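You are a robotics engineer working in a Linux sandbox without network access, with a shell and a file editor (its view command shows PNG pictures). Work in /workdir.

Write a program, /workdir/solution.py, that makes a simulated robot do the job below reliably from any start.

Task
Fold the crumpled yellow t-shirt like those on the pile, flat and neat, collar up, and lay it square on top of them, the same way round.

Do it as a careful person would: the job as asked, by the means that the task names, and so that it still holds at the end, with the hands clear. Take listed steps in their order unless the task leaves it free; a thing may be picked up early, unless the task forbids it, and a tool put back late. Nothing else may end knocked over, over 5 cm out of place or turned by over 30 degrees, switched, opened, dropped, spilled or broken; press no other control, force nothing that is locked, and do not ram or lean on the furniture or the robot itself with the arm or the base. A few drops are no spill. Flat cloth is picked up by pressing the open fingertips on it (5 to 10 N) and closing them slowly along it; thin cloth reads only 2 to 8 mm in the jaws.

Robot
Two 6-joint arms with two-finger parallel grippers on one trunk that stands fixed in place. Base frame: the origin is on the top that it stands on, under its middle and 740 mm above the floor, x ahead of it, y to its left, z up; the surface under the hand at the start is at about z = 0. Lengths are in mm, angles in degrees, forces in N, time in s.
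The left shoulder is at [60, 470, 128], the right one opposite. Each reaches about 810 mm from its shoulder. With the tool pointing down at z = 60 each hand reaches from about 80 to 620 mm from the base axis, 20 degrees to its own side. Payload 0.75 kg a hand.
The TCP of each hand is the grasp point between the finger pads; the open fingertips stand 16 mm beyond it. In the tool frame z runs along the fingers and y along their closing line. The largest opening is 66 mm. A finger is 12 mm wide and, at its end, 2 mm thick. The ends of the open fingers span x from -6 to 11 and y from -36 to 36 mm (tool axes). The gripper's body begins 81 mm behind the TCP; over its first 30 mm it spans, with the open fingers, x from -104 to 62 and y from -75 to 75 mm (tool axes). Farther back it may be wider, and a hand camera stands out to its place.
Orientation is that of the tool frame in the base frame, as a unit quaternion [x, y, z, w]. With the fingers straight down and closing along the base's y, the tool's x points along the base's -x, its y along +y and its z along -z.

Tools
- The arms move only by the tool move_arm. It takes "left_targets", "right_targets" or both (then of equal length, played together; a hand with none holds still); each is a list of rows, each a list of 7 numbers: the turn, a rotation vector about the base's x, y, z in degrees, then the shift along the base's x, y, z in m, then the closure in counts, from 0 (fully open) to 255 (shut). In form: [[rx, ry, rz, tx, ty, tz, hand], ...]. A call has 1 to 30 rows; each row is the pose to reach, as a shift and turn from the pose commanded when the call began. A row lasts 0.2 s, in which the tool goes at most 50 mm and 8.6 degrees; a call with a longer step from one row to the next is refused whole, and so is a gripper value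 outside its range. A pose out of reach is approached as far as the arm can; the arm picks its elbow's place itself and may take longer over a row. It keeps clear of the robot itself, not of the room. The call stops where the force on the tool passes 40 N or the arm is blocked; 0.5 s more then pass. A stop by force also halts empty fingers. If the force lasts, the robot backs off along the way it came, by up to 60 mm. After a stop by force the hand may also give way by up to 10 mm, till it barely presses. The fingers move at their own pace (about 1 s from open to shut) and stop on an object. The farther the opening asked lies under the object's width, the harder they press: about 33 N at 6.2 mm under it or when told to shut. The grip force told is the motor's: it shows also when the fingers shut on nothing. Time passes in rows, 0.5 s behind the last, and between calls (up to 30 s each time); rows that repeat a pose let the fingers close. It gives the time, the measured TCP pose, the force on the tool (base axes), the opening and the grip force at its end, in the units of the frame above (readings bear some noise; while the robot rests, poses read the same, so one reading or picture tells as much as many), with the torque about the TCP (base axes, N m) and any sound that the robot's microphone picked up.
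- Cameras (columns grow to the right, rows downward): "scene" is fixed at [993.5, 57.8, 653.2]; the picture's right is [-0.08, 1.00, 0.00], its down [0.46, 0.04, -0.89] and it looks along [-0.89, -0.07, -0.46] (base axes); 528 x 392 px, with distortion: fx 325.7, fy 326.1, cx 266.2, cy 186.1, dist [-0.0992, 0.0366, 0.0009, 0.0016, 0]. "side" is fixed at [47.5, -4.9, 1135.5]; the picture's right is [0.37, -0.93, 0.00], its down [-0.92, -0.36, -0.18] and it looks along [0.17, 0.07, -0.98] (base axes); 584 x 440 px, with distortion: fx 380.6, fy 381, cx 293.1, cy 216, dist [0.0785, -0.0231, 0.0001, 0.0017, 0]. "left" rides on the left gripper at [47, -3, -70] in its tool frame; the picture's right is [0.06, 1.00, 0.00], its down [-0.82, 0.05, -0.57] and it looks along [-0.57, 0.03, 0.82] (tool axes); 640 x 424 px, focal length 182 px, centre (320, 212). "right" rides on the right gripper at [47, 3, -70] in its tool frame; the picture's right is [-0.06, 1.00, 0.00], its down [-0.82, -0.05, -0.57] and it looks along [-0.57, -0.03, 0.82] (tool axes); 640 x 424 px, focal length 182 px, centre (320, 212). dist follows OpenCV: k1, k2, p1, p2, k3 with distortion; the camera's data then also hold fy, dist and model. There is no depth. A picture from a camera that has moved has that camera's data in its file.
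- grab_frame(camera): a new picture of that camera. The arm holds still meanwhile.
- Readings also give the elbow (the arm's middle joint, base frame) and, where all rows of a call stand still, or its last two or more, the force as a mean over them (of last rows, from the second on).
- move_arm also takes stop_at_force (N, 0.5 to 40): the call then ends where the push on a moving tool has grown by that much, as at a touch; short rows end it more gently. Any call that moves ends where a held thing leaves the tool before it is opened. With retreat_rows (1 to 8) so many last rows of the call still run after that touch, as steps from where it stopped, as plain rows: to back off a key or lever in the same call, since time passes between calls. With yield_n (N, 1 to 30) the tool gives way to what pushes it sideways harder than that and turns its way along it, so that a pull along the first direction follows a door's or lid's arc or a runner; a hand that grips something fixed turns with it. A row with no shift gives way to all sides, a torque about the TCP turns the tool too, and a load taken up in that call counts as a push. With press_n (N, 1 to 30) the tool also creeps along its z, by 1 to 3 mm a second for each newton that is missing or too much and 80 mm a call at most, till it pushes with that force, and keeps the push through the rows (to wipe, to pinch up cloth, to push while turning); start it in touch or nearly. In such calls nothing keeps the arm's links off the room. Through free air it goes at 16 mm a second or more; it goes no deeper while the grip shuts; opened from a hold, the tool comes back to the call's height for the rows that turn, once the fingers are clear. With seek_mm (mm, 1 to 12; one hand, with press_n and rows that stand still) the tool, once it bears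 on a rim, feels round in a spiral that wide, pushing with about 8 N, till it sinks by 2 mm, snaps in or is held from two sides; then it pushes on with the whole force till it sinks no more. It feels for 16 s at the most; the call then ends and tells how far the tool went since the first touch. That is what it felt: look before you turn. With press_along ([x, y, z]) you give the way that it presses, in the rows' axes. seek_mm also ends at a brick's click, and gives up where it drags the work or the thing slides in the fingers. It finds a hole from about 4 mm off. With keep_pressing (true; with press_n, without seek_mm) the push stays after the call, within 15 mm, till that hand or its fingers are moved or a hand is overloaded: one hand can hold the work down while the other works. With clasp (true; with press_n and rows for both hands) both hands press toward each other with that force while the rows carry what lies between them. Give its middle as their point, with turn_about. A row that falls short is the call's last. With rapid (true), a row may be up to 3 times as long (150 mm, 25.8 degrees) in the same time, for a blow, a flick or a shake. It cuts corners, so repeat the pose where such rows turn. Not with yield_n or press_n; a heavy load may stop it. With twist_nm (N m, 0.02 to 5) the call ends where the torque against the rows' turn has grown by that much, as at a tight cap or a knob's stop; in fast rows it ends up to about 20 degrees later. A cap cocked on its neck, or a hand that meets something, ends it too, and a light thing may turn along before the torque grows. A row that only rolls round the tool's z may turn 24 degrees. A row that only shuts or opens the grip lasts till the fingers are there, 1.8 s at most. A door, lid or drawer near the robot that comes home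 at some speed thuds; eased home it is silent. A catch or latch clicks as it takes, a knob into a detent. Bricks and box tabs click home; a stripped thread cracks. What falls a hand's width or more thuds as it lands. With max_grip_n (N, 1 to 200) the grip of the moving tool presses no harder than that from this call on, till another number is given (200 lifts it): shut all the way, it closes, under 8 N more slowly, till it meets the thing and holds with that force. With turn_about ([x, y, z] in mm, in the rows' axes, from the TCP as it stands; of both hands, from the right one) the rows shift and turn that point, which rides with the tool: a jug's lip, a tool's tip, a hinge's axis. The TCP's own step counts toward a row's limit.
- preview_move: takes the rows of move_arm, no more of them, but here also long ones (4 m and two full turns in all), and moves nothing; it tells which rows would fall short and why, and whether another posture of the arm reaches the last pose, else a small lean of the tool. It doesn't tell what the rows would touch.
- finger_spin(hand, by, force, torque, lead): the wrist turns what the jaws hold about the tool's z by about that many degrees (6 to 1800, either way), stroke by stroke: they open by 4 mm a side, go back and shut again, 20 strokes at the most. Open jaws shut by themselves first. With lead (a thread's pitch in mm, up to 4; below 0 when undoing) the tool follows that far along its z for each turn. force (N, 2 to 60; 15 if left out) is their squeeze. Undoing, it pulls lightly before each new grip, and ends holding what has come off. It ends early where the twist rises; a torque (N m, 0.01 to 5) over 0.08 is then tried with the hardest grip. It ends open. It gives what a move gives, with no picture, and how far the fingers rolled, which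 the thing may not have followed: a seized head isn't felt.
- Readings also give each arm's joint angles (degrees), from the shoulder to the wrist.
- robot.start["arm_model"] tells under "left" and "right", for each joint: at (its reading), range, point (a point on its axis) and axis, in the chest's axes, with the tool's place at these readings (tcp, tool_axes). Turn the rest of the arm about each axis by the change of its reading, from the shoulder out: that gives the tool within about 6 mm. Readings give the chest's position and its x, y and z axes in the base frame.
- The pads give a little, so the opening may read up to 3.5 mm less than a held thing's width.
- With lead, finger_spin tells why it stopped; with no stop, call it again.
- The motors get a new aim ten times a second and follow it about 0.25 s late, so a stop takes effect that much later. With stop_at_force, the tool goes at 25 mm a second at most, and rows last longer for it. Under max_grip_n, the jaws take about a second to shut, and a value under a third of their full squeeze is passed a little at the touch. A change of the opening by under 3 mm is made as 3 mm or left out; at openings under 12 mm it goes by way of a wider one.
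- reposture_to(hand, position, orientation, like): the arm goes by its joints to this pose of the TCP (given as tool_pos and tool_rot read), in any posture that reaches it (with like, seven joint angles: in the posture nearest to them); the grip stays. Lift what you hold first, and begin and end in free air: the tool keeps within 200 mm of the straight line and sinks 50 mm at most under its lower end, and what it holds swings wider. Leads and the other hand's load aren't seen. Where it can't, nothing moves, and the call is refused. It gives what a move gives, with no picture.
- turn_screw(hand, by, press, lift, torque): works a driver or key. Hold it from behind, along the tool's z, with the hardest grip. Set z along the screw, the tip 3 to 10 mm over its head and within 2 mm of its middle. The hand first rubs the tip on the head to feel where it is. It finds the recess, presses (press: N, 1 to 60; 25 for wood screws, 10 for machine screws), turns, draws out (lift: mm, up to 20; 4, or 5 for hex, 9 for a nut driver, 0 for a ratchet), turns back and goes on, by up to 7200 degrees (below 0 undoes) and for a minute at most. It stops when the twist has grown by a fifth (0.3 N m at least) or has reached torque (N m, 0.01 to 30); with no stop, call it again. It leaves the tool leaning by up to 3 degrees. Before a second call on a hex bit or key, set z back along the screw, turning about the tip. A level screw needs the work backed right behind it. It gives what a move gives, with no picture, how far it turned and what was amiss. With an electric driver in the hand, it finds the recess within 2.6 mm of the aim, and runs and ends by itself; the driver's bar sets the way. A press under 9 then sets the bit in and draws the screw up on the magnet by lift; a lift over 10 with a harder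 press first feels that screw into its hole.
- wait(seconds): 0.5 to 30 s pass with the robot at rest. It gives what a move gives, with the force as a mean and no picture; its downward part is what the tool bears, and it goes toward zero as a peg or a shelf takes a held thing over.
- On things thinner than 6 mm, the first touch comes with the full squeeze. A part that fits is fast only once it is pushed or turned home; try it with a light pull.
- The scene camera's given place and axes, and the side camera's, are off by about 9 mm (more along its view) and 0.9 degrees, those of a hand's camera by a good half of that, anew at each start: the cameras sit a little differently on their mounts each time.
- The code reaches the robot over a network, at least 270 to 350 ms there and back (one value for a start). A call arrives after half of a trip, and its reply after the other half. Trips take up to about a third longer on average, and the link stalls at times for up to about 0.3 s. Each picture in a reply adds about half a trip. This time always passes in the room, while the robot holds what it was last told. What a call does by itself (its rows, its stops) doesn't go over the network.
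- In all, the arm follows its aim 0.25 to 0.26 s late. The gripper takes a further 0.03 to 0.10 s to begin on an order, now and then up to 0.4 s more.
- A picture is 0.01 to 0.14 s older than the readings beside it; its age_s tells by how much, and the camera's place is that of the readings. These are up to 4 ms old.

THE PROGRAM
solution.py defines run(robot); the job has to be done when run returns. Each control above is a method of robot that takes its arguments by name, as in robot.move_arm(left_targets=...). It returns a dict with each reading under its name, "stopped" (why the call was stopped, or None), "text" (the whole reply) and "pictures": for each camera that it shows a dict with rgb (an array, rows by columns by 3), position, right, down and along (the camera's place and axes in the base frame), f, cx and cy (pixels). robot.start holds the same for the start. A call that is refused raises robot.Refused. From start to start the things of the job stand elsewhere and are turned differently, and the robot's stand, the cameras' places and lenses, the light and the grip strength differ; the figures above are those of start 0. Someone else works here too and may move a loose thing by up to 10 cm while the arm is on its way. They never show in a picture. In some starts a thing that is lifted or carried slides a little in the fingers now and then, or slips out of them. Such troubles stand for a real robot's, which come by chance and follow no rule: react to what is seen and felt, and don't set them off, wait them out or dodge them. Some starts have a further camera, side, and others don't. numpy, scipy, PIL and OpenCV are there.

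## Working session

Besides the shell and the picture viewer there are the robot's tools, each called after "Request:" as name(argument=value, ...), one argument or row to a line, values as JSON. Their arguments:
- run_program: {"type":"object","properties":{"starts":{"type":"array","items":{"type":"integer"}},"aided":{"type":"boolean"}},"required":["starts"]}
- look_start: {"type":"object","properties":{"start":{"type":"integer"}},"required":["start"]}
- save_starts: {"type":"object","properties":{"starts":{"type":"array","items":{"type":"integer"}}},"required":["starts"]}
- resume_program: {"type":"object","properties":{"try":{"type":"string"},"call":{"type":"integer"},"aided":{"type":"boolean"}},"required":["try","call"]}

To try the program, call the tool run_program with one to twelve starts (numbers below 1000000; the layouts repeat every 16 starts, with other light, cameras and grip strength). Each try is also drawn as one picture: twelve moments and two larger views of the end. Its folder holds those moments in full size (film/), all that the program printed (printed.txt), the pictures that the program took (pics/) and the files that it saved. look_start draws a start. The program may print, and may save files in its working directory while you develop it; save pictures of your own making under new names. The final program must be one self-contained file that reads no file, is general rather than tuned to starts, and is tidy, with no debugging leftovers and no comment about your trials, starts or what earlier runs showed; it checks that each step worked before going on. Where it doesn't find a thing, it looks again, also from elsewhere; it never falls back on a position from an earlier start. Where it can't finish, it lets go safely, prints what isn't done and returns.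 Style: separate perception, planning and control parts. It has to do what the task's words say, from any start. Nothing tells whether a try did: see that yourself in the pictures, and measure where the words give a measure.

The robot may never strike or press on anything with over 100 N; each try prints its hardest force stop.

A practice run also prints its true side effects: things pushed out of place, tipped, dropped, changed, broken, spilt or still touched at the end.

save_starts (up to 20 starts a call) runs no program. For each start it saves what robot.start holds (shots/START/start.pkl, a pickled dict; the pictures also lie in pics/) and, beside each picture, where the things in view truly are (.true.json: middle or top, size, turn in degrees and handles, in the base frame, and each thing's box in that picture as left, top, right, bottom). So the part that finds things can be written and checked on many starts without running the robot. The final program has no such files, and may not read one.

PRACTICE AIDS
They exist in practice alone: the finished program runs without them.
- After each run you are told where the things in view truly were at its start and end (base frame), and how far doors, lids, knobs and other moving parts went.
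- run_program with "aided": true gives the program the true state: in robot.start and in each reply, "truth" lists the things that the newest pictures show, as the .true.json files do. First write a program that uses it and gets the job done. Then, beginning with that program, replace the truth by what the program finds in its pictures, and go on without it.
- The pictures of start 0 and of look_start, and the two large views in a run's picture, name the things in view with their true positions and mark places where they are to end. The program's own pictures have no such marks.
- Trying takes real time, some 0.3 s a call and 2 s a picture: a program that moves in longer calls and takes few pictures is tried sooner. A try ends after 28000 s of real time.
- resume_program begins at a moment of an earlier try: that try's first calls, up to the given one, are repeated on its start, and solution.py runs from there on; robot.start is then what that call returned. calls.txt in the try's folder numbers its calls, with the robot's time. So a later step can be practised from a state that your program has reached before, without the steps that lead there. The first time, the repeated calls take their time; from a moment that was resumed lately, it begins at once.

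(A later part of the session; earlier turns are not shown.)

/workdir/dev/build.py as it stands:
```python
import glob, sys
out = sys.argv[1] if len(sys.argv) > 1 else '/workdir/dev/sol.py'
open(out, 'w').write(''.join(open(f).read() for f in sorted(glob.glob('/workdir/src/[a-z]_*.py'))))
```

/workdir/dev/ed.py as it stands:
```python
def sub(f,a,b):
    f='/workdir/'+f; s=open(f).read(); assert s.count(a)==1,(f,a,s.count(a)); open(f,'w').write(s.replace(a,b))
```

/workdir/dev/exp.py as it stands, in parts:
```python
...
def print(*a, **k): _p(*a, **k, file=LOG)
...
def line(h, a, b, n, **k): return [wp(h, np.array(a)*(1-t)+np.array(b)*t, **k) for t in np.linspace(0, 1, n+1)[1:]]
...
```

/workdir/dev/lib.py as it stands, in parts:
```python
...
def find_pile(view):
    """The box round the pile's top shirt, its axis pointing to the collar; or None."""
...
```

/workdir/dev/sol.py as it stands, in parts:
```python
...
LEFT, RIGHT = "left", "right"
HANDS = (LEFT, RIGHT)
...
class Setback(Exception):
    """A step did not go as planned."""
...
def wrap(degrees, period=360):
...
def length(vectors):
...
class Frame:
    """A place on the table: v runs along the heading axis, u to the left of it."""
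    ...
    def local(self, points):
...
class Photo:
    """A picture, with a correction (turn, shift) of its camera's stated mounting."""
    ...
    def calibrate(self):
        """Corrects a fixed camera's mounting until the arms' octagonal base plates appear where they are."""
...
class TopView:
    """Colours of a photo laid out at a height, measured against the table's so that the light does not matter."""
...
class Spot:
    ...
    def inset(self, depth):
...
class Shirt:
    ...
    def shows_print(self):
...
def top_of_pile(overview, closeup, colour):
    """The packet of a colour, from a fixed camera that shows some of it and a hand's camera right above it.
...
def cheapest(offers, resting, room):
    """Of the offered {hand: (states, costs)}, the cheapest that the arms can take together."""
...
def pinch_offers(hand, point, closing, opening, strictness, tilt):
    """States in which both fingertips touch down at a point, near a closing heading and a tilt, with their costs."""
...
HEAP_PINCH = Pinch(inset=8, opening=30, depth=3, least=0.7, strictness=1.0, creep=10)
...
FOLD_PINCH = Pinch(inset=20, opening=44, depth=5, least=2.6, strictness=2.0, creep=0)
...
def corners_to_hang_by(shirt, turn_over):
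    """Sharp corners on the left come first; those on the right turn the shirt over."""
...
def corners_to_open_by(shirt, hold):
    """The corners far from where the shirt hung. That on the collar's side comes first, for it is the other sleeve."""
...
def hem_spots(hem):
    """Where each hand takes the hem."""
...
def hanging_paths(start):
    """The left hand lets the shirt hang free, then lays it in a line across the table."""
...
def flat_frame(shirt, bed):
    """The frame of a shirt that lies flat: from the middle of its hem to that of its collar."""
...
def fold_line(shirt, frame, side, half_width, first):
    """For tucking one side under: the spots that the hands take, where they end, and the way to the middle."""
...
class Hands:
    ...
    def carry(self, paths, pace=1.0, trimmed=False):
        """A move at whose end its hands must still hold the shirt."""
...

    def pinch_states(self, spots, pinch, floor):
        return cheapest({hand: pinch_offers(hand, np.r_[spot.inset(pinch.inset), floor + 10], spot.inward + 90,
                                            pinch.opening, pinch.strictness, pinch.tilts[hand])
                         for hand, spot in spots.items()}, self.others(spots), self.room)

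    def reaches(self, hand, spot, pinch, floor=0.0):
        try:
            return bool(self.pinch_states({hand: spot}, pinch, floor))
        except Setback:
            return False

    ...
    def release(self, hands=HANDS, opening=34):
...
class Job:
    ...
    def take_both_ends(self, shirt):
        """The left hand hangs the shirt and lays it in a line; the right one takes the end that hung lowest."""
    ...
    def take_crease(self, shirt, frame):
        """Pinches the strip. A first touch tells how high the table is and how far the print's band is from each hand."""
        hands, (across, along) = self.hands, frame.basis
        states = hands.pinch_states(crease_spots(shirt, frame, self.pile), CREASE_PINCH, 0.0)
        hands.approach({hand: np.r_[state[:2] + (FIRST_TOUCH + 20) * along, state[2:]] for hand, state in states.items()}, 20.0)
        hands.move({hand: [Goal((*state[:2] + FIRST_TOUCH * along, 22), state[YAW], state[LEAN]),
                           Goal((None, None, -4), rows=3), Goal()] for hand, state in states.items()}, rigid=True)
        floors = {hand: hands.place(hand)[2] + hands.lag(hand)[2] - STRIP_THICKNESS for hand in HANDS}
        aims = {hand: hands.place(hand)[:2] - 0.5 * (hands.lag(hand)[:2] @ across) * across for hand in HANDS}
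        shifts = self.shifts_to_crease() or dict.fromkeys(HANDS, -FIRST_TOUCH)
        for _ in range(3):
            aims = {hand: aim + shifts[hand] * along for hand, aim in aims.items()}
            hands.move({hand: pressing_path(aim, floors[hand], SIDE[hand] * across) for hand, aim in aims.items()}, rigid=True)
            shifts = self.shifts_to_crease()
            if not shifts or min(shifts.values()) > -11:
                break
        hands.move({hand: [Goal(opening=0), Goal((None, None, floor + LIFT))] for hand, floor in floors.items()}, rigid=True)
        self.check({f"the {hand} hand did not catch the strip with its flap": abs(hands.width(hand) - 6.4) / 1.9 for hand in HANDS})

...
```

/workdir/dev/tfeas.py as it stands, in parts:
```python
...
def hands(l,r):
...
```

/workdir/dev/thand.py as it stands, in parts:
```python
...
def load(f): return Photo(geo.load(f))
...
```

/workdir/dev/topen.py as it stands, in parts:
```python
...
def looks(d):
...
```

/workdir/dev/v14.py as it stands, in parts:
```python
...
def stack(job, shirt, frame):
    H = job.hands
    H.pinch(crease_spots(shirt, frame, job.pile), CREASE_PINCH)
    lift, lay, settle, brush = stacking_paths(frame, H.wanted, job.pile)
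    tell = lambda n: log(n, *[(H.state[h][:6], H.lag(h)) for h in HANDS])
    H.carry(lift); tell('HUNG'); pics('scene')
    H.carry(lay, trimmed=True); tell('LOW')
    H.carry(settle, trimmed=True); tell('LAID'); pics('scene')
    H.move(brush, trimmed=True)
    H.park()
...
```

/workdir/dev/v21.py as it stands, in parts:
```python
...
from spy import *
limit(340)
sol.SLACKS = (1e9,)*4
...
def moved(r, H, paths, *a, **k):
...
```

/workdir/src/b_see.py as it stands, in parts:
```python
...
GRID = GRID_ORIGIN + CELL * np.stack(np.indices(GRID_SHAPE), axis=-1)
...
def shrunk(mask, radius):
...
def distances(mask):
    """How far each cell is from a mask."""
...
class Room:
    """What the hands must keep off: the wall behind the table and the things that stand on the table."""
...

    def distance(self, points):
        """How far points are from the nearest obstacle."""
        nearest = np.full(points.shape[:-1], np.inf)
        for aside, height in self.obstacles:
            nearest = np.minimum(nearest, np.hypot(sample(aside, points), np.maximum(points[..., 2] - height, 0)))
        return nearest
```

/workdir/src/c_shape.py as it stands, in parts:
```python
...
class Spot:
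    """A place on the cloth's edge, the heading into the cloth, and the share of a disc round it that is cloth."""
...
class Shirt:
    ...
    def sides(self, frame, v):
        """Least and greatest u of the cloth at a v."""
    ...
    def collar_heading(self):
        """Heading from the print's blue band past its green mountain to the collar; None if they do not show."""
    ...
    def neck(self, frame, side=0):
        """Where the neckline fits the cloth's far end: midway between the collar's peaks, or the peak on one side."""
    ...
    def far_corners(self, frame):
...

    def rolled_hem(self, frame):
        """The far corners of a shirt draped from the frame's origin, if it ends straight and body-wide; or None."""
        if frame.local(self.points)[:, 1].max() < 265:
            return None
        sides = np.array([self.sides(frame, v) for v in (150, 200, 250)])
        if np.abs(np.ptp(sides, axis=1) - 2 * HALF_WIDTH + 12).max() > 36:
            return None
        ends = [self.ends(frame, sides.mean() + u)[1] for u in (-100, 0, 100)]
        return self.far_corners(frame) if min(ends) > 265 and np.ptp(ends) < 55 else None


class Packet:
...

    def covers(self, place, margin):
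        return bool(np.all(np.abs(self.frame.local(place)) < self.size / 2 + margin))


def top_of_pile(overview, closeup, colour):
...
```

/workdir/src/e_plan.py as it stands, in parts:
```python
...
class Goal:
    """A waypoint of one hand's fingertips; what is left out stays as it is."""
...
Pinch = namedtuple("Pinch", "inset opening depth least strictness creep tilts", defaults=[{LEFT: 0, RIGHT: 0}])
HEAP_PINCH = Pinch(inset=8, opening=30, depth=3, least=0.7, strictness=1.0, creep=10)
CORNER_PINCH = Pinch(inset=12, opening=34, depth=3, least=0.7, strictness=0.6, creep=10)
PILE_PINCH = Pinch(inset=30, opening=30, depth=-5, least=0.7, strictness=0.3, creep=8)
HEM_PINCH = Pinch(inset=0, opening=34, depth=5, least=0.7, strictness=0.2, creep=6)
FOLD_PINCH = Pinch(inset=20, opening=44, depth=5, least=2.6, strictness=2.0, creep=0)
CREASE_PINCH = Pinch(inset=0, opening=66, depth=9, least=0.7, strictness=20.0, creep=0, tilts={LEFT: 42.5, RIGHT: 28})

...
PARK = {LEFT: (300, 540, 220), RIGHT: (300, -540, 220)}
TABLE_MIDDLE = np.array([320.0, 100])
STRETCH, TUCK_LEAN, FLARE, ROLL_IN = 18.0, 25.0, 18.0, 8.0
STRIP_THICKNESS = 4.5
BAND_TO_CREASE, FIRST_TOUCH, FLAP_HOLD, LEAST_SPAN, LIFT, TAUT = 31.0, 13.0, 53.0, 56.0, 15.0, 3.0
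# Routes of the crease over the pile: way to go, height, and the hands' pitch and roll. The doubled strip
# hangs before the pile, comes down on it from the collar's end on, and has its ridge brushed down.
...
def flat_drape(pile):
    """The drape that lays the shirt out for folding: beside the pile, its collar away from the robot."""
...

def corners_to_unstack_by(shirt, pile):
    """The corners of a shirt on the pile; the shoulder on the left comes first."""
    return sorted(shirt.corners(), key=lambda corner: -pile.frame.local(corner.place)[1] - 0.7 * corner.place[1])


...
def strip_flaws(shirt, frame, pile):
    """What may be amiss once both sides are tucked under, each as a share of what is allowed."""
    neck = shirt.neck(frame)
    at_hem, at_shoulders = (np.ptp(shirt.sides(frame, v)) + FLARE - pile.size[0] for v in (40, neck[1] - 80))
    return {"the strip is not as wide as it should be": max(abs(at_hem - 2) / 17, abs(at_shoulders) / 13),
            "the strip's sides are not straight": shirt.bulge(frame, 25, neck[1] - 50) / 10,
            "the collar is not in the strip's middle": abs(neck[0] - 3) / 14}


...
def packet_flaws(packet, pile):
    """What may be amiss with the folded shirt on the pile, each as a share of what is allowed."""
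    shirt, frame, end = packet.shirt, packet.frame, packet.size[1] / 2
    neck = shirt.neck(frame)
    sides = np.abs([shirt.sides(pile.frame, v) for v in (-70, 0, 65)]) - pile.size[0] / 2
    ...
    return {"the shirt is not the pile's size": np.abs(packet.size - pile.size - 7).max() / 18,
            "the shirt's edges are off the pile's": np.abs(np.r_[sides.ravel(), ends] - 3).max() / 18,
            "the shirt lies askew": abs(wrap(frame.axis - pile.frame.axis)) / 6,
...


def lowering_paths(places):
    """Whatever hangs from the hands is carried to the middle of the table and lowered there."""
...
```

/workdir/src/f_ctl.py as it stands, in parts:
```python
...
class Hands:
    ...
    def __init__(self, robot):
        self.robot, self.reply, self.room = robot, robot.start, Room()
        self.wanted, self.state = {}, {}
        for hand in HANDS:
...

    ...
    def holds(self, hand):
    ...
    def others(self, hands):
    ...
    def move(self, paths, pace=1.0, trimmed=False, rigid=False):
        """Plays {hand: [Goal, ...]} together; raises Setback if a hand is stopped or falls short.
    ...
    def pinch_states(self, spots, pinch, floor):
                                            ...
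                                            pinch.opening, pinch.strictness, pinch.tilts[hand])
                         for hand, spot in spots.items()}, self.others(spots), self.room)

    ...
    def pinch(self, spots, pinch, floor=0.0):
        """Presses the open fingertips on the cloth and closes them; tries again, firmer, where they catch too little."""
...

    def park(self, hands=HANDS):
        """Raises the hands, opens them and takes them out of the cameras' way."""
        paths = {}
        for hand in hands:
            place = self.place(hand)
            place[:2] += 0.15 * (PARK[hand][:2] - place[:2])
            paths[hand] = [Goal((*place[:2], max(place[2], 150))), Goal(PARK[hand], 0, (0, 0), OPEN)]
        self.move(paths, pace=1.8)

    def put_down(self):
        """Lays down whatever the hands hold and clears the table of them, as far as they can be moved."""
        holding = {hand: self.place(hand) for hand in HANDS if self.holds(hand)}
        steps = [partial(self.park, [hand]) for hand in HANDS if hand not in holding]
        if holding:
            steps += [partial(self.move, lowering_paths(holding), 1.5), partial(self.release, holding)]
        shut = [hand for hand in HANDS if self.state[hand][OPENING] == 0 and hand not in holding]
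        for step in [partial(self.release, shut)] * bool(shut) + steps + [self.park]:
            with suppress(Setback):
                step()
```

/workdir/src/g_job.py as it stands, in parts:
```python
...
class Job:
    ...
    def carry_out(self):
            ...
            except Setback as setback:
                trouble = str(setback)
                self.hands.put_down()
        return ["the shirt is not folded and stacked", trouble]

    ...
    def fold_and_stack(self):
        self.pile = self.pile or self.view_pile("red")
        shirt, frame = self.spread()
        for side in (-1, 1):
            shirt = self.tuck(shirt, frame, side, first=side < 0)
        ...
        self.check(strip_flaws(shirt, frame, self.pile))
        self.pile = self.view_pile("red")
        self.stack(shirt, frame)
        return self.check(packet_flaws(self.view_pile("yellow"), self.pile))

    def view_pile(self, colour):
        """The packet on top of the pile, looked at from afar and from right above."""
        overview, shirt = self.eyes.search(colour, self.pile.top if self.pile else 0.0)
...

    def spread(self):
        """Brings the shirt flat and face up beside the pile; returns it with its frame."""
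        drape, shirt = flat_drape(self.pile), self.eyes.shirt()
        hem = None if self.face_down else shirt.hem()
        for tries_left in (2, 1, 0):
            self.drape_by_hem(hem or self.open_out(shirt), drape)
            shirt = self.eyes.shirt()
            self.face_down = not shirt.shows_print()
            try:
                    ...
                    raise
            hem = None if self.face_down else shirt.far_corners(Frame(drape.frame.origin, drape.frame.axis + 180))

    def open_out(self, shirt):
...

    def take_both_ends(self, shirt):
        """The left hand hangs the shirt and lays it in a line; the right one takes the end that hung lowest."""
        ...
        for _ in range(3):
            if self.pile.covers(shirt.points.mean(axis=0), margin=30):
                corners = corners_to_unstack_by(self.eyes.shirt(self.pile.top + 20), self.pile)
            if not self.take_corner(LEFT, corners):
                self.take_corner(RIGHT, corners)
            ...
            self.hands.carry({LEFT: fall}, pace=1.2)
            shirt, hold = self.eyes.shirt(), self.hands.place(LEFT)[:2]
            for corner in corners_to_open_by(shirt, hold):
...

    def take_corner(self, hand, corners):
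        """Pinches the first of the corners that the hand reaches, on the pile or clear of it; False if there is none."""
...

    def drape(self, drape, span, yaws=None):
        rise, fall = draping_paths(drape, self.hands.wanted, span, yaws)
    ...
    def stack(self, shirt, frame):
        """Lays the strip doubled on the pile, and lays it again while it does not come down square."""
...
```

```bash
cd /workdir; cp -r src dev/old/src21; python3 - <<'E'
import sys; sys.path.insert(0,'dev')
from ed import sub
# pile as an obstacle for pinches
sub('src/b_see.py','''    def distance(self, points):
''','''    def with_pile(self, pile):
        """The room with the pile as a further obstacle, but for its soft top."""
        room = Room()
        room.obstacles = [*self.obstacles, (distances(pile.shirt.mask), pile.top - 10)]
        return room

    def distance(self, points):
''')
sub('src/c_shape.py','''
    def covers(self, place, margin):
        return bool(np.all(np.abs(self.frame.local(place)) < self.size / 2 + margin))
''','')
sub('src/c_shape.py','''    def rolled_hem(self, frame):
''','''    def near_hem(self, frame):
        """The near corners of a shirt draped from the frame's origin, if its print stands upright; or None."""
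        collar = self.collar_heading()
        if collar is None or abs(wrap(collar - frame.axis)) > 30:
            return None
        return self.far_corners(Frame(frame.origin, frame.axis + 180))

    def rolled_hem(self, frame):
''')
sub('src/e_plan.py','''HEAP_PINCH = Pinch(inset=8, opening=30, depth=3, least=0.7, strictness=1.0, creep=10)
CORNER_PINCH = Pinch(inset=12, opening=34, depth=3, least=0.7, strictness=0.6, creep=10)
PILE_PINCH = Pinch(inset=30, opening=30, depth=-5, least=0.7, strictness=0.3, creep=8)
HEM_PINCH = Pinch(inset=0, opening=34, depth=5, least=0.7, strictness=0.2, creep=6)
''','''HEAP_PINCH = Pinch(inset=8, opening=30, depth=3, least=1.3, strictness=1.0, creep=10)
CORNER_PINCH = Pinch(inset=12, opening=34, depth=3, least=1.3, strictness=0.6, creep=10)
PILE_PINCH = Pinch(inset=0, opening=44, depth=0, least=2.0, strictness=0.3, creep=0)
HEM_PINCH = Pinch(inset=0, opening=34, depth=5, least=1.3, strictness=0.2, creep=6)
''')
sub('src/e_plan.py','depth=9, least=0.7,','depth=9, least=4.5,')
sub('src/e_plan.py','''TABLE_MIDDLE = np.array([320.0, 100])
STRETCH, TUCK_LEAN, FLARE, ROLL_IN = 18.0, 25.0, 18.0, 8.0
STRIP_THICKNESS = 4.5
BAND_TO_CREASE, FIRST_TOUCH, FLAP_HOLD, LEAST_SPAN, LIFT, TAUT = 31.0, 13.0, 53.0, 56.0, 15.0, 3.0
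''','''LIFT = 15.0             # how high a hand rises right after a pinch
TUCK_LEAN = 25.0        # how far the hands lean as they lay a fold down
STRETCH = 18.0          # how much longer than the cloth a fold line is aimed, to keep it taut
ROLL_IN = 8.0           # how far the first fold draws inward while the second is made
FLARE = 16.0            # how much the strip widens as it is doubled
STRIP_THICKNESS = 4.5
BAND_TO_CREASE = 31.0   # from the print's blue band to where the strip is doubled
FIRST_TOUCH = 13.0      # how far short of the crease the hands first come down
FLAP_HOLD = 53.0        # how far inside the strip's edges the hands take it
LEAST_SPAN = 56.0       # how close they can stand then
TAUT = 3.0              # how far each pulls the crease outward
''')
sub('src/e_plan.py','''def corners_to_unstack_by(shirt, pile):
    """The corners of a shirt on the pile; the shoulder on the left comes first."""
    return sorted(shirt.corners(), key=lambda corner: -pile.frame.local(corner.place)[1] - 0.7 * corner.place[1])
''','''def spot_to_unstack_by(shirt, pile):
    """A place well inside both the shirt and the pile, near the collar; None if the shirt does not lie on the pile."""
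    points = GRID[shrunk(shirt.mask & pile.shirt.mask, 30)]
    return Spot(points[np.argmin(length(points - pile.frame.at(0, 55)))], pile.frame.axis) if len(points) else None
''')
sub('src/e_plan.py','''    at_hem, at_shoulders = (np.ptp(shirt.sides(frame, v)) + FLARE - pile.size[0] for v in (40, neck[1] - 80))
    return {"the strip is not as wide as it should be": max(abs(at_hem - 2) / 17, abs(at_shoulders) / 13),
''','''    at_hem, at_shoulders = (np.ptp(shirt.sides(frame, v)) + FLARE - pile.size[0] for v in (40, neck[1] - 80))
    return {"the strip is not as wide as it should be": max(abs(at_hem + 1) / 16, abs(at_shoulders + 2) / 13),
''')
sub('src/e_plan.py','np.abs(np.r_[sides.ravel(), ends] - 3).max() / 18','np.abs(np.r_[sides.ravel(), ends] - 1).max() / 19')
sub('src/e_plan.py','abs(neck[0] - 3) / 14','abs(neck[0] - 1) / 14')
s=open('src/e_plan.py').read(); s=s[:s.index('def lowering_paths')]+'''def lowering_paths(places, room):
    """What hangs low over the bare table is lowered where it is; anything else is laid out in the table's middle."""
    if all(place[2] < 200 and room.distance(np.array([[*place[:2], 0]]))[0] > 40 for place in places.values()):
        return {hand: [Goal((None, None, min(place[2], 25)))] for hand, place in places.items()}
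    middle = np.mean(list(places.values()), axis=0)[:2]
    return {hand: [Goal((None, None, max(place[2], 460))), Goal((*place[:2] - middle + (200, 80), 420)),
                   Goal((*place[:2] - middle + (470, 80), 25))] for hand, place in places.items()}


'''
open('src/e_plan.py','w').write(s)
sub('src/f_ctl.py','''        self.robot, self.reply, self.room = robot, robot.start, Room()
''','''        self.robot, self.reply = robot, robot.start
        self.room = self.pinch_room = Room()
''')
sub('src/f_ctl.py','for hand, spot in spots.items()}, self.others(spots), self.room)','for hand, spot in spots.items()}, self.others(spots), self.pinch_room)')
s=open('src/f_ctl.py').read(); s=s[:s.index('    def park(')]+'''    def park(self, hands=HANDS):
        """Raises the hands, opens them and takes them out of the cameras' way."""
        paths = {}
        for hand in hands:
            place, way = self.place(hand), PARK[hand] - self.place(hand)
            if length(way) > 1:
                paths[hand] = [Goal((*place[:2] + 0.15 * way[:2], max(place[2], 150))), Goal(PARK[hand], 0, (0, 0), OPEN)]
        self.move(paths, pace=1.8)

    def put_down(self):
        """Lays down whatever the hands hold and clears the table of them, as far as they can be moved."""
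        holding = {hand: self.place(hand) for hand in HANDS if self.holds(hand)}
        steps = [partial(self.move, {hand: [Goal(opening=34)]}) for hand, state in self.others(holding).items()
                 if state[OPENING] == 0]
        steps += [partial(self.park, [hand]) for hand in self.others(holding)]
        if holding:
            steps += [partial(self.move, lowering_paths(holding, self.pinch_room), 1.2), partial(self.release, holding)]
        for step in [*steps, self.park]:
            with suppress(Setback):
                step()


'''
open('src/f_ctl.py','w').write(s)
sub('src/g_job.py','''                trouble = str(setback)
''','''                trouble = str(setback)
                print(f"Setback: {trouble}")
''')
sub('src/g_job.py','''        self.pile = self.pile or self.view_pile("red")
        shirt, frame = self.spread()
''','''        if not self.pile:
            self.find_pile()
        shirt, frame = self.spread()
''')
sub('src/g_job.py','''        self.pile = self.view_pile("red")
        self.stack(shirt, frame)
''','''        self.find_pile()
        self.stack(shirt, frame)
''')
sub('src/g_job.py','''    def view_pile(self, colour):
''','''    def find_pile(self):
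        self.pile = self.view_pile("red")
        self.hands.pinch_room = self.hands.room.with_pile(self.pile)

    def view_pile(self, colour):
''')
sub('src/g_job.py','''        drape, shirt = flat_drape(self.pile), self.eyes.shirt()
''','''        drape, shirt = flat_drape(self.pile), self.shirt_off_pile()
''')
sub('src/g_job.py','''shirt.far_corners(Frame(drape.frame.origin, drape.frame.axis + 180))
''','''shirt.hem() or shirt.near_hem(drape.frame)
''')
sub('src/g_job.py','''    def spread(self):
''','''    def shirt_off_pile(self):
        """The shirt, taken down to the table if it lies on the pile."""
        shirt = self.eyes.shirt()
        spot = spot_to_unstack_by(shirt, self.pile)
        if not spot:
            return shirt
        self.hands.pinch({RIGHT: spot}, PILE_PINCH, self.pile.top)
        self.hands.put_down()
        return self.eyes.shirt()

    def shirt_in_hand(self, hands):
        """The shirt as these hands have laid it out, still holding it."""
        shirt = self.eyes.shirt()
        for hand in hands:
            if length(shirt.points - self.hands.place(hand)[:2]).min() > 110:
                raise Setback(f"the shirt is not in the {hand} hand")
        return shirt

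    def spread(self):
''')
sub('src/g_job.py','''            shirt = self.eyes.shirt()
            hem = shirt.hem() or shirt.rolled_hem''','''            shirt = self.shirt_in_hand(HANDS)
            hem = shirt.hem() or shirt.rolled_hem''')
sub('src/g_job.py','''            if self.pile.covers(shirt.points.mean(axis=0), margin=30):
                corners = corners_to_unstack_by(self.eyes.shirt(self.pile.top + 20), self.pile)
''','')
sub('src/g_job.py','shirt, hold = self.eyes.shirt(), self.hands.place(LEFT)[:2]','shirt, hold = self.shirt_in_hand([LEFT]), self.hands.place(LEFT)[:2]')
s=open('src/g_job.py').read(); a=s.index('    def take_corner('); b=s.index('    def drape(self')
print(s[s.index('    def take_both_ends'):b])
E
grep -n "PINCH" runs/021_start{25,26,27,29}/log.txt | grep "(30, 30" | cut -c1-220
```

```text
    def take_both_ends(self, shirt):
        """The left hand hangs the shirt and lays it in a line; the right one takes the end that hung lowest."""
        corners = corners_to_hang_by(shirt, self.face_down)
        for _ in range(3):
            if not self.take_corner(LEFT, corners):
                self.take_corner(RIGHT, corners)
                raise Setback("the shirt lay out of the left hand's reach")
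            rise, fall = hanging_paths(self.hands.place(LEFT))
            self.hands.carry({LEFT: rise}, pace=1.6)
            self.hands.carry({LEFT: fall}, pace=1.2)
            shirt, hold = self.shirt_in_hand([LEFT]), self.hands.place(LEFT)[:2]
            for corner in corners_to_open_by(shirt, hold):
                if self.hands.reaches(RIGHT, corner, CORNER_PINCH):
                    self.hands.pinch({RIGHT: corner}, CORNER_PINCH)
                    return
            corners = sorted(shirt.corners(), key=lambda corner: -length(corner.place - hold))
            self.hands.release([LEFT])
        raise Setback("the shirt does not hang out to its length")

    def take_corner(self, hand, corners):
        """Pinches the first of the corners that the hand reaches, on the pile or clear of it; False if there is none."""
        for corner in corners:
            if self.pile.covers(corner.inset(PILE_PINCH.inset), margin=-8):
                pinch, floor = PILE_PINCH, self.pile.top
            elif self.pile.covers(corner.inset(HEAP_PINCH.inset), margin=30):
                continue
            else:
                pinch, floor = HEAP_PINCH, 0.0
            if self.hands.reaches(hand, corner, pinch, floor):
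                self.hands.pinch({hand: corner}, pinch, floor)
                return True
        return False


runs/021_start25/log.txt:110:PINCH left [ 216. -190.] (30, 30, -5, 0.7, 0.3, 8, {'left': 0, 'right': 0}) dev 35 lean [ -5. -32.] held 2.8 at [ 204. -196.   65.]
runs/021_start26/log.txt:140:PINCH left [ 187. -171.] (30, 30, -5, 0.7, 0.3, 8, {'left': 0, 'right': 0}) dev 25 lean [  2. -24.] held 2.3 at [ 177. -179.   71.]
runs/021_start27/log.txt:108:PINCH left [ 200. -179.] (30, 30, -5, 0.7, 0.3, 8, {'left': 0, 'right': 0}) dev 15 lean [ -6. -27.] held 0.8 at [ 194. -180.   72.]
runs/021_start27/log.txt:122:PINCH left [ 199. -176.] (30, 30, -5, 0.7, 0.3, 8, {'left': 0, 'right': 0}) dev 15 lean [ -8. -27.] held 2.8 at [ 194. -177.   72.]
runs/021_start29/log.txt:108:PINCH left [ 209. -197.] (30, 30, -5, 0.7, 0.3, 8, {'left': 0, 'right': 0}) dev 25 lean [ -4. -32.] held 1.9 at [ 206. -199.   70.]
runs/021_start29/log.txt:125:PINCH left [ 213. -196.] (30, 30, -5, 0.7, 0.3, 8, {'left': 0, 'right': 0}) dev 35 lean [  2. -32.] held 3.4 at [ 203. -205.   72.]
```

```bash
cd /workdir; python3 - <<'E'
import sys; sys.path.insert(0,'dev')
from ed import sub
s=open('src/g_job.py').read(); a=s.index('    def take_both_ends('); b=s.index('    def drape(self')
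s=s[:a]+'''    def take_both_ends(self, shirt):
        """The left hand hangs the shirt and lays it in a line; the right one takes the end that hung lowest."""
        hands, corners = self.hands, corners_to_hang_by(shirt, self.face_down)
        for _ in range(3):
            if not self.take_corner(LEFT, corners, HEAP_PINCH):
                if self.take_corner(RIGHT, corners, HEAP_PINCH):
                    hands.carry(fetching_paths({RIGHT: hands.place(RIGHT)}))
                raise Setback("the shirt lay out of the left hand's reach")
            rise, fall = hanging_paths(hands.place(LEFT))
            hands.carry({LEFT: rise}, pace=1.6)
            hands.carry({LEFT: fall}, pace=1.2)
            shirt, hold = self.shirt_in_hand([LEFT]), hands.place(LEFT)[:2]
            if self.take_corner(RIGHT, corners_to_open_by(shirt, hold), CORNER_PINCH):
                return
            corners = sorted(shirt.corners(), key=lambda corner: -length(corner.place - hold))
            hands.release([LEFT])
        raise Setback("the shirt does not hang out to its length")

    def take_corner(self, hand, corners, pinch):
        """Pinches the first of the corners that the hand reaches; False if there is none."""
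        for corner in corners:
            if self.hands.reaches(hand, corner, pinch):
                self.hands.pinch({hand: corner}, pinch)
                return True
        return False

'''+s[b:]
a=s.index('    def shirt_off_pile('); b=s.index('    def shirt_in_hand(')
s=s[:a]+'''    def shirt_off_pile(self):
        """The shirt, taken down to the table if it lies on the pile."""
        for _ in range(3):
            shirt = self.eyes.shirt()
            spot = spot_to_unstack_by(shirt, self.pile)
            if not spot:
                return shirt
            self.hands.pinch({RIGHT: spot}, PILE_PINCH, self.pile.top)
            self.hands.put_down()
        raise Setback("the shirt does not come off the pile")

'''+s[b:]
open('src/g_job.py','w').write(s)
s=open('src/e_plan.py').read(); s=s[:s.index('def lowering_paths')]+'''def fetching_paths(places):
    """Whatever hangs from the hands is carried high to the middle of the table and laid down there in a line."""
    middle = np.mean(list(places.values()), axis=0)[:2]
    return {hand: [Goal((None, None, max(place[2], 460))), Goal((*place[:2] - middle + (200, 80), 420)),
                   Goal((*place[:2] - middle + (470, 80), 25))] for hand, place in places.items()}


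def lowering_paths(places, room):
    """What is held low over the bare table is lowered where it is; anything else is fetched to the middle."""
    if all(place[2] < 200 and room.distance(np.array([[*place[:2], 0]]))[0] > 40 for place in places.values()):
        return {hand: [Goal((None, None, min(place[2], 25)))] for hand, place in places.items()}
    return fetching_paths(places)


'''
open('src/e_plan.py','w').write(s)
sub('src/f_ctl.py','''    def reaches(self, hand, spot, pinch, floor=0.0):
        try:
            return bool(self.pinch_states({hand: spot}, pinch, floor))''','''    def reaches(self, hand, spot, pinch):
        try:
            return bool(self.pinch_states({hand: spot}, pinch))''')
sub('src/f_ctl.py','def pinch_states(self, spots, pinch, floor):','def pinch_states(self, spots, pinch, floor=0.0):')
sub('src/g_job.py','CREASE_PINCH, 0.0)','CREASE_PINCH)')
E
python3 dev/build.py; python3 -m pyflakes dev/sol.py; sed -n 80,200p dev/mock.py
```

```text
    def move_arm(s, left_targets=None, right_targets=None, rapid=False, **kw):
        s.calls += 1; rows = {h: np.array(v, float) for h, v in zip(H, (left_targets, right_targets)) if v is not None}; k = 3 if rapid else 1
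        assert len({len(v) for v in rows.values()}) == 1 and all(1 <= len(v) <= 30 for v in rows.values())
        P = {}; Q = {}; W = {}
        for h, v in rows.items():
            P[h] = np.vstack([s.cp[h], s.cp[h]+1000*v[:, 3:6]]); Q[h] = [s.cr[h]]+[R.from_rotvec(a, degrees=True)*s.cr[h] for a in v[:, :3]]; W[h] = 66*(1-v[:, 6]/255)
            assert np.linalg.norm(np.diff(P[h], axis=0), axis=1).max() <= 50*k and 0 <= v[:, 6].min() and v[:, 6].max() <= 255
            assert max(np.degrees((a*b.inv()).magnitude()) for a, b in zip(Q[h], Q[h][1:])) <= 8.6*k
            for p, q in zip(P[h][1:], Q[h][1:]):
                d, j = ctl.ik(h, p, q)
                if d > 596 or j[1] > 69 or abs(j[4]) > 124 or abs(j[3]) > 110 or abs(j[5]) > 172: print('MOCK reach', h, p, d, j)
        s.run_for(0.16); stopped = None
        for i in range(len(next(iter(rows.values())))):
            for f in np.arange(1, 11)/10:
                for h in rows:
                    s.cp[h] = P[h][i]*(1-f)+P[h][i+1]*f; s.cr[h] = R.from_rotvec((Q[h][i+1]*Q[h][i].inv()).as_rotvec()*f)*Q[h][i]; s.cw[h] = W[h][i]
                lost = s.tick()
                if lost: stopped = f'stopped in row {i} ({lost} hand): the held thing left the tool; the commanded pose is now the measured one'
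            if all(np.allclose(P[h][i], P[h][i+1]) for h in rows):
                for _ in range(50):
                    if all(abs(s.w[h]-s.cw[h]) < 1 or (s.hold[h] and s.w[h] <= s.hold[h]['wmin']) for h in rows): break
                    s.tick()
            if s.hold['left'] and s.hold['right']:
                a, b = s.hold['left']['k'], s.hold['right']['k']
                ex = (np.linalg.norm(s.c.X[a][:, None]-s.c.X[b], axis=2)-np.linalg.norm(s.c.uv[a][:, None]-s.c.uv[b], axis=2)).max()
                if ex > 18: print('MOCK overstretch', round(ex))
            if stopped: break
        s.run_for(0.5)
        if stopped: s.cp = dict(s.p); s.cr = dict(s.r)
        r = s.reply(stopped); s.run_for(0.18); s.frames.append(s.film()); return r
    def wait(s, seconds): s.run_for(seconds); return s.reply()
    def scene_tris(s):
        out = []
        for h in H:
            M = s.r[h].as_matrix(); p = s.p[h]+s.err[h]; w = p-200*M[:, 2]; d, j = ctl.ik(h, s.p[h], s.r[h])
            out += [box(p+M@[2, y*(s.w[h]/2+4), -32], M, [7, 4, 48]) for y in (-1, 1)]+[box(p+M@[0, 0, -97], M, [25, 70, 16]), box(p+M@[-70, 0, -95], M, [25, 22, 16]), link(p-110*M[:, 2], w, 28)]
            if j is not None:
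                a, b = np.radians([j[0], j[1]+11.3]); e = ctl.SH[h]+306*np.array([np.sin(b)*np.cos(a), np.sin(b)*np.sin(a), np.cos(b)]); out += [link(e, w, 26), link(ctl.SH[h], e, 20)]
        return np.vstack(out)
    def render(s, c, bg):
        X, T = s.c.X, s.c.T; tri = np.vstack([X[T], s.scene_tris()]); hh, ww = bg.shape[:2]
        G = cloth.raster(np.concatenate([geo.project(c, tri)*2+0.5, ((tri-c['position'])@c['along'])[..., None]], -1), 2*ww, 2*hh)
        im = cv2.resize(bg, (2*ww, 2*hh)); k = G[..., 1].round().astype(int); im[k >= len(T)] = (52, 52, 54); m = (k >= 0) & (k < len(T))
        k = k[m]; b = np.c_[1-G[m][:, 2]-G[m][:, 3], G[m][:, 2:]]; uv = np.einsum('ij,ijk->ik', b, s.c.uv[T[k]])
        n = np.cross(X[T[:, 1]]-X[T[:, 0]], X[T[:, 2]]-X[T[:, 0]]); vn = 0*X
        for i in range(3): np.add.at(vn, T[:, i], n)
        vn /= np.linalg.norm(vn, axis=1)[:, None]; front = (n*(c['position']-X[T[:, 0]])).sum(1)[k] > 0
        N = np.einsum('ij,ijk->ik', b, vn[T[k]]); u, v = (uv[:, 0]+260).astype(int), uv[:, 1].astype(int).clip(0)
        col = np.where(front[:, None], s.tex[0][v, u], s.tex[1][v, u])*(0.55+0.45*abs(N[:, 2:]))
        z = np.zeros(m.shape, np.float32); z[m] = np.einsum('ij,ij->i', b, X[T[k], 2]); ao = 1-np.clip((cv2.GaussianBlur(z, (0, 0), 5)-z)*0.06, 0, 0.4)
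        im[m] = col; im = cv2.resize((im*ao[..., None]).astype(np.float32), (ww, hh), interpolation=cv2.INTER_AREA)
        return np.clip(cv2.GaussianBlur(im, (0, 0), 0.6)+s.rng.normal(0, 2, im.shape), 0, 255).astype(np.uint8)
    def film(s):
        c = dict(position=np.array([900., 40, 1000]), right=np.array([0, 1., 0]), down=np.array([0.83, 0, -0.558]), along=np.array([-0.558, 0, -0.83]), f=270, cx=160, cy=125)
        bg = np.full((220, 320, 3), 170, np.uint8); P = s.c.P
        cv2.fillPoly(bg, [geo.project(c, [[P[10], P[12], P[14]], [P[11], P[12], P[14]], [P[11], P[13], P[14]], [P[10], P[13], P[14]]]).astype(np.int32)], (190, 80, 70))
        im = s.render(c, bg); cv2.putText(im, '%d %.0fs x%d' % (s.calls, s.t, s.c.N[6]), (42, 34), 0, .45, (0, 0, 0)); return im
    def picture(s, k):
        if k in s.bg: return {**s.cams[k], 'rgb': s.render(s.true[k], s.bg[k])}
        M = s.r[k].as_matrix(); y = 1 if k == 'left' else -1; c = dict(position=s.p[k]+M@[47, -3*y, -70], right=M@[0, 1., 0], down=M@[-.821, 0, -.571], along=M@[-.571, 0, .821], f=182, cx=320, cy=212)
        u, v = np.meshgrid(np.arange(640.), np.arange(424.)); d = ((u-320)/182)[..., None]*c['right']+((v-212)/182)[..., None]*c['down']+c['along']
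        P = c['position']+d*((52-c['position'][2])/np.minimum(d[..., 2:], -0.05)); q = geo.project(s.true['side'], P).astype(np.float32)
        tris, s.scene_tris = s.scene_tris, lambda: np.zeros((0, 3, 3)); im = s.render(c, cv2.remap(s.bg['side'], q[..., 0], q[..., 1], cv2.INTER_LINEAR)); s.scene_tris = tris
        return {**c, 'rgb': im}
    def grab_frame(s, camera): s.calls += 1; s.run_for(0.4); return dict(pictures={camera: s.picture(camera)}, truth=s.truth(), stopped=None, text='')
    def save_film(s, path, cols=6):
        f = [cv2.resize(a[20:200, 40:280], (200, 150), interpolation=cv2.INTER_AREA) for a in s.frames]; cols = 8; f += [0*f[0]]*(-len(f) % cols)
        cv2.imwrite(path, np.vstack([np.hstack(f[i:i+cols]) for i in range(0, len(f), cols)])[..., ::-1])
if __name__ == '__main__':
    import runpy, traceback
    start = int(sys.argv[1]); kw = eval('dict(%s)' % (sys.argv[3] if len(sys.argv) > 3 else '')); d = f'/workdir/mock/m_start{start}'
    os.system(f'rm -rf {d}; mkdir -p {d}'); src = os.path.abspath(sys.argv[2]); os.chdir(d); t = time.time()
    m = Mock(start, **{'seed': start, **kw})
    try: runpy.run_path(src)['run'](m)
    except Exception: traceback.print_exc()
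    m.save_film('film.png'); np.save('X.npy', m.c.X); print('mock', start, 'sim', round(m.t), 'real', round(time.time()-t))
python3.13: No module named pyflakes
```

```bash
cd /workdir; cat > dev/tpile.py <<'E'
import sys, glob, re, json, pickle; sys.path.insert(0,'/workdir/dev')
from topen import *
class Rb: pass
for d in sorted(sum([glob.glob(f'/workdir/runs/{r}_start*') for r in sys.argv[1:]],[])):
    S=sorted(glob.glob(d+'/pics/*_side.png'))[1:]; Hh=sorted(glob.glob(d+'/pics/*_right.png'))[1:]
    p0=Photo(geo.load(S[0])); p0.calibrate(); pile=top_of_pile(p0,Photo(geo.load(Hh[0])),'red')
    room=Room(TopView(p0,4.)); rp=room.with_pile(pile)
    rest={h:np.r_[PARK[h],0,0,0,66.] for h in HANDS}
    def states(spots,pinch,room,floor=0.):
        try: return cheapest({h:pinch_offers(h,np.r_[s.inset(pinch.inset),floor+10],s.inward+90,pinch.opening,pinch.strictness,pinch.tilts[h]) for h,s in spots.items()},{h:rest[h] for h in HANDS if h not in spots},room)
        except Setback as e: return str(e)
    def cmp(tag,spots,pinch):
        a,b=states(spots,pinch,room),states(spots,pinch,rp)
        if isinstance(a,str) or isinstance(b,str) or any(not np.allclose(a[h],b[h]) for h in a): print('  ',d[-11:],tag,a,'->',b)
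    for who,n,get,own,neck,op,hold in looks(d):
        if who not in('spread','open_out'): continue
        s=get(); sp=spot_to_unstack_by(s,pile); on=length(own.mean(0)-pile.frame.origin)<130
        if sp or on: print(d[-11:],n,who,'unstack',sp and sp.place,'truly on',on,sp and states({RIGHT:sp},PILE_PINCH,rp,pile.top))
        if who=='open_out':
            hem=s.hem()
            if hem: cmp('hem'+n,hem_spots(hem),HEM_PINCH)
        elif op>0.8:
            try: fr=flat_frame(s,flat_drape(pile).frame)
            except Setback: continue
            cmp('tuck'+n,fold_line(s,fr,-1,81,True)[0],FOLD_PINCH)
            hem=s.hem() or s.near_hem(flat_drape(pile).frame)
            if hem: cmp('rehem'+n,hem_spots(hem),HEM_PINCH)
            else: print('  no rehem',d[-11:],n,s.shows_print())
        elif int(n)<9: cmp('heap',{LEFT:corners_to_hang_by(s,False)[0]},HEAP_PINCH)
E
time python3 dev/tpile.py 020 021
```

```text
021_start25 69 spread unstack [ 188. -252.] truly on True {'right': array([ 188., -252.,   69.,   16.,    0.,    0.,   44.])}
021_start26 83 spread unstack [ 188. -252.] truly on True {'right': array([ 188., -252.,   72.,   16.,    0.,    0.,   44.])}
021_start27 69 spread unstack [ 188. -254.] truly on True {'right': array([ 188., -254.,   72.,   16.,    0.,    0.,   44.])}
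021_start27 77 spread unstack [ 188. -254.] truly on True {'right': array([ 188., -254.,   72.,   16.,    0.,    0.,   44.])}
021_start29 69 spread unstack [ 188. -256.] truly on True {'right': array([ 188., -256.,   64.,   16.,    0.,    0.,   44.])}
021_start29 78 spread unstack [ 188. -256.] truly on True {'right': array([ 188., -256.,   64.,   16.,    0.,    0.,   44.])}
real	0m38.019s
user	0m37.378s
sys	0m1.168s
```

```bash
cd /workdir; sed -i 's/PILE_PINCH = Pinch(inset=0, opening=44, depth=0,/PILE_PINCH = Pinch(inset=0, opening=44, depth=-3,/' src/e_plan.py; python3 dev/build.py; sed -i 's/^limit(340)/limit(230)/' dev/v21.py; (python3 dev/mock.py 25 dev/v21.py "flat=(330,100,10,True)" > /tmp/m25.txt 2>&1 &  python3 dev/mock.py 23 dev/v21.py "flat=(330,100,10,True)" > /tmp/m23.txt 2>&1; wait); cat /tmp/m25.txt /tmp/m23.txt; grep -hE "SETBACK|ERROR|FORCED|END|PINCH right.*44, -3" mock/m_start25/log.txt mock/m_start23/log.txt | cut -c1-200
```

```text
MOCK overstretch 19
MOCK overstretch 19
MOCK overstretch 19
MOCK overstretch 19
MOCK overstretch 19
MOCK overstretch 19
MOCK overstretch 19
MOCK overstretch 20
MOCK overstretch 20
MOCK overstretch 19
MOCK overstretch 19
MOCK overstretch 19
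MOCK overstretch 19
MOCK overstretch 19
MOCK overstretch 20
MOCK overstretch 22
MOCK overstretch 23
MOCK overstretch 23
MOCK overstretch 23
MOCK overstretch 23
MOCK overstretch 23
MOCK overstretch 23
MOCK overstretch 23
MOCK overstretch 23
MOCK overstretch 23
MOCK overstretch 23
MOCK overstretch 24
MOCK overstretch 24
MOCK overstretch 24
MOCK overstretch 24
MOCK overstretch 24
MOCK overstretch 33
MOCK overstretch 33
MOCK overstretch 33
MOCK overstretch 33
MOCK overstretch 33
MOCK overstretch 33
MOCK overstretch 33
MOCK overstretch 33
MOCK overstretch 34
MOCK overstretch 36
MOCK overstretch 37
MOCK overstretch 38
MOCK overstretch 40
MOCK overstretch 41
MOCK overstretch 43
MOCK overstretch 44
MOCK overstretch 43
MOCK overstretch 43
MOCK overstretch 42
MOCK overstretch 41
MOCK overstretch 41
MOCK overstretch 40
MOCK overstretch 38
MOCK overstretch 37
MOCK overstretch 37
MOCK overstretch 37
MOCK overstretch 37
MOCK overstretch 38
MOCK overstretch 39
MOCK overstretch 40
MOCK overstretch 41
MOCK overstretch 42
MOCK overstretch 44
MOCK overstretch 44
MOCK overstretch 44
MOCK overstretch 44
MOCK overstretch 44
MOCK overstretch 44
MOCK overstretch 43
MOCK overstretch 42
MOCK overstretch 42
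MOCK overstretch 41
MOCK overstretch 40
MOCK overstretch 38
MOCK overstretch 37
MOCK overstretch 37
MOCK overstretch 37
MOCK overstretch 37
MOCK overstretch 38
MOCK overstretch 38
MOCK overstretch 40
MOCK overstretch 41
MOCK overstretch 42
MOCK overstretch 44
MOCK overstretch 44
MOCK overstretch 44
MOCK overstretch 44
MOCK overstretch 44
MOCK overstretch 43
MOCK overstretch 43
MOCK overstretch 42
MOCK overstretch 41
MOCK overstretch 41
MOCK overstretch 40
MOCK overstretch 39
MOCK overstretch 39
MOCK overstretch 38
Setback: the two pictures of the yellow shirt do not agree
MOCK overstretch 23
MOCK overstretch 23
MOCK overstretch 23
Not done: the shirt is not folded and stacked; out of time
mock 25 sim 244 real 142
MOCK overstretch 19
MOCK overstretch 19
MOCK overstretch 19
MOCK overstretch 19
MOCK overstretch 19
MOCK overstretch 19
MOCK overstretch 19
MOCK overstretch 19
MOCK overstretch 19
MOCK overstretch 19
MOCK overstretch 19
MOCK overstretch 20
MOCK overstretch 18
MOCK overstretch 19
MOCK overstretch 19
MOCK overstretch 19
MOCK overstretch 19
MOCK overstretch 20
MOCK overstretch 20
MOCK overstretch 19
MOCK overstretch 19
MOCK overstretch 19
MOCK overstretch 19
MOCK overstretch 18
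MOCK overstretch 18
MOCK overstretch 18
MOCK overstretch 24
MOCK overstretch 25
MOCK overstretch 25
MOCK overstretch 25
MOCK overstretch 26
MOCK overstretch 26
MOCK overstretch 26
MOCK overstretch 26
MOCK overstretch 26
MOCK overstretch 26
MOCK overstretch 25
MOCK overstretch 26
MOCK overstretch 26
MOCK overstretch 26
MOCK overstretch 32
MOCK overstretch 32
MOCK overstretch 32
MOCK overstretch 32
MOCK overstretch 32
MOCK overstretch 32
MOCK overstretch 32
MOCK overstretch 33
MOCK overstretch 34
MOCK overstretch 36
MOCK overstretch 37
MOCK overstretch 39
MOCK overstretch 40
MOCK overstretch 42
MOCK overstretch 43
MOCK overstretch 43
MOCK overstretch 43
MOCK overstretch 42
MOCK overstretch 41
MOCK overstretch 40
MOCK overstretch 39
MOCK overstretch 38
MOCK overstretch 37
MOCK overstretch 37
Setback: forced
MOCK overstretch 37
MOCK overstretch 37
MOCK overstretch 38
MOCK overstretch 39
MOCK overstretch 40
MOCK overstretch 42
MOCK overstretch 43
MOCK overstretch 44
MOCK overstretch 44
MOCK overstretch 43
MOCK overstretch 42
MOCK overstretch 40
MOCK overstretch 40
MOCK overstretch 41
MOCK overstretch 43
MOCK overstretch 43
MOCK overstretch 42
MOCK overstretch 41
MOCK overstretch 39
MOCK overstretch 39
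MOCK overstretch 39
MOCK overstretch 39
MOCK overstretch 39
MOCK overstretch 40
Setback: the shirt is not in the left hand
Setback: the shirt's hem does not show
Not done: the shirt is not folded and stacked; out of time
mock 23 sim 250 real 153
SETBACK in top_of_pile : the two pictures of the yellow shirt do not agree
SETBACK in top_of_pile : the two pictures of the yellow shirt do not agree
SETBACK in fold_and_stack : the two pictures of the yellow shirt do not agree
PINCH right [ 188. -252.] (0, 44, -3, 2.0, 0.3, 0, {'left': 0, 'right': 0}) dev 15 lean [0. 0.] held 12 at [ 188. -252.   81.]
ERROR in fold_and_stack Traceback (most recent call last):
ERROR in carry_out Traceback (most recent call last):
FORCED held
SETBACK in stack : forced
SETBACK in fold_and_stack : forced
SETBACK in fold_and_stack : the shirt is not in the left hand
SETBACK in fold_and_stack : the shirt's hem does not show
ERROR in fold_and_stack Traceback (most recent call last):
ERROR in carry_out Traceback (most recent call last):
```

```bash
cd /workdir; cat > dev/thold.py <<'E'
import sys; sys.path.insert(0,'/workdir/dev')
from topen import *
out={'take_both_ends':[], 'open_out':[]}
for d in sorted(sum([glob.glob(f'/workdir/runs/{r}_start*') for r in sys.argv[1:]],[])):
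    for who,n,get,own,neck,op,hold in looks(d):
        if who in out:
            s=get(); out[who]+=[(int(length(s.points-hold[h]).min()),d[-11:],n) for h in ('l' if who[0]=='t' else 'lr')]
for k,v in out.items(): print(k,len(v),sorted(v)[-14:])
E
python3 dev/thold.py 019 020 021; grep -B12 "not in the left" mock/m_start23/log.txt | cut -c1-200
```

```text
take_both_ends 70 [(8, '021_start26', '12'), (9, '019_start16', '12'), (9, '021_start19', '66'), (13, '021_start19', '84'), (13, '021_start22', '12'), (15, '019_start22', '12'), (15, '020_start22', '12'), (353, '021_start23', '67'), (692, '021_start26', '84'), (707, '021_start25', '70'), (716, '021_start27', '78'), (717, '021_start27', '70'), (727, '021_start29', '79'), (732, '021_start29', '70')]
open_out 174 [(44, '021_start22', '59'), (48, '021_start19', '89'), (49, '020_start19', '17'), (53, '020_start29', '29'), (55, '020_start18', '17'), (61, '020_start24', '23'), (65, '021_start24', '102'), (66, '021_start24', '35'), (70, '021_start19', '71'), (70, '021_start24', '126'), (71, '021_start19', '95'), (397, '021_start23', '72'), (426, '021_start23', '84'), (429, '021_start23', '78')]
  #71 t=133.9 real=4 cpu=0.1 | l [363.   4. 582.] F[0 0 0] w6.0  
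  #72 t=138.7 real=4 cpu=0.1 | l [332. 538.  42.] F[0 0 0] w6.0  
  #73 pic [[354, 479, 2], [346, 435, 2], [257, 215, 2], [351, 175, 9]] [345.0, 150.0, 2.0] 0 49 corners [[0, 0]] red []
LOOK shirt_in_hand area 465
  #74 t=140.8 real=1 cpu=0.1 | l [332. 538.  96.] F[0 0 0] w34.0  
  #75 t=143.2 real=0 cpu=0.1 | l [315. 147.  39.] F[0 0 0] w30.0  
  #76 t=145.2 real=1 cpu=0.0 | l [315. 147.  31.] F[0 0 0] w4.0  
PINCH left [316. 149.] (8, 30, 3, 1.3, 1.0, 10, {'left': 0, 'right': 0}) dev 10 lean [0. 0.] held 4.0 at [316. 149.  15.]
  #77 t=149.1 real=3 cpu=0.1 | l [363.   4. 582.] F[0 0 0] w4.0  
  #78 t=153.9 real=4 cpu=0.1 | l [332. 538.  42.] F[0 0 0] w4.0  
  #79 pic [[396, 137, 2], [402, 115, 2], [307, 333, 2], [327, 289, 2]] [340.0, 539.0, 17.0] 0 39 corners [[0, 0]] red []
LOOK shirt_in_hand area 455
SETBACK in fold_and_stack : the shirt is not in the left hand
```

```bash
cd /workdir; ls mock/m_start23/*.png | tail -8; cp mock/m_start23/v079* view/b.png
```

```text
mock/m_start23/v083_shirt_off_pile.png
mock/m_start23/v088_shirt_in_hand.png
mock/m_start23/v093_shirt_in_hand.png
mock/m_start23/v099_shirt_in_hand.png
mock/m_start23/v105_shirt_in_hand.png
mock/m_start23/v111_shirt_in_hand.png
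mock/m_start23/v115_shirt_off_pile.png
mock/m_start23/v120_shirt_in_hand.png
```

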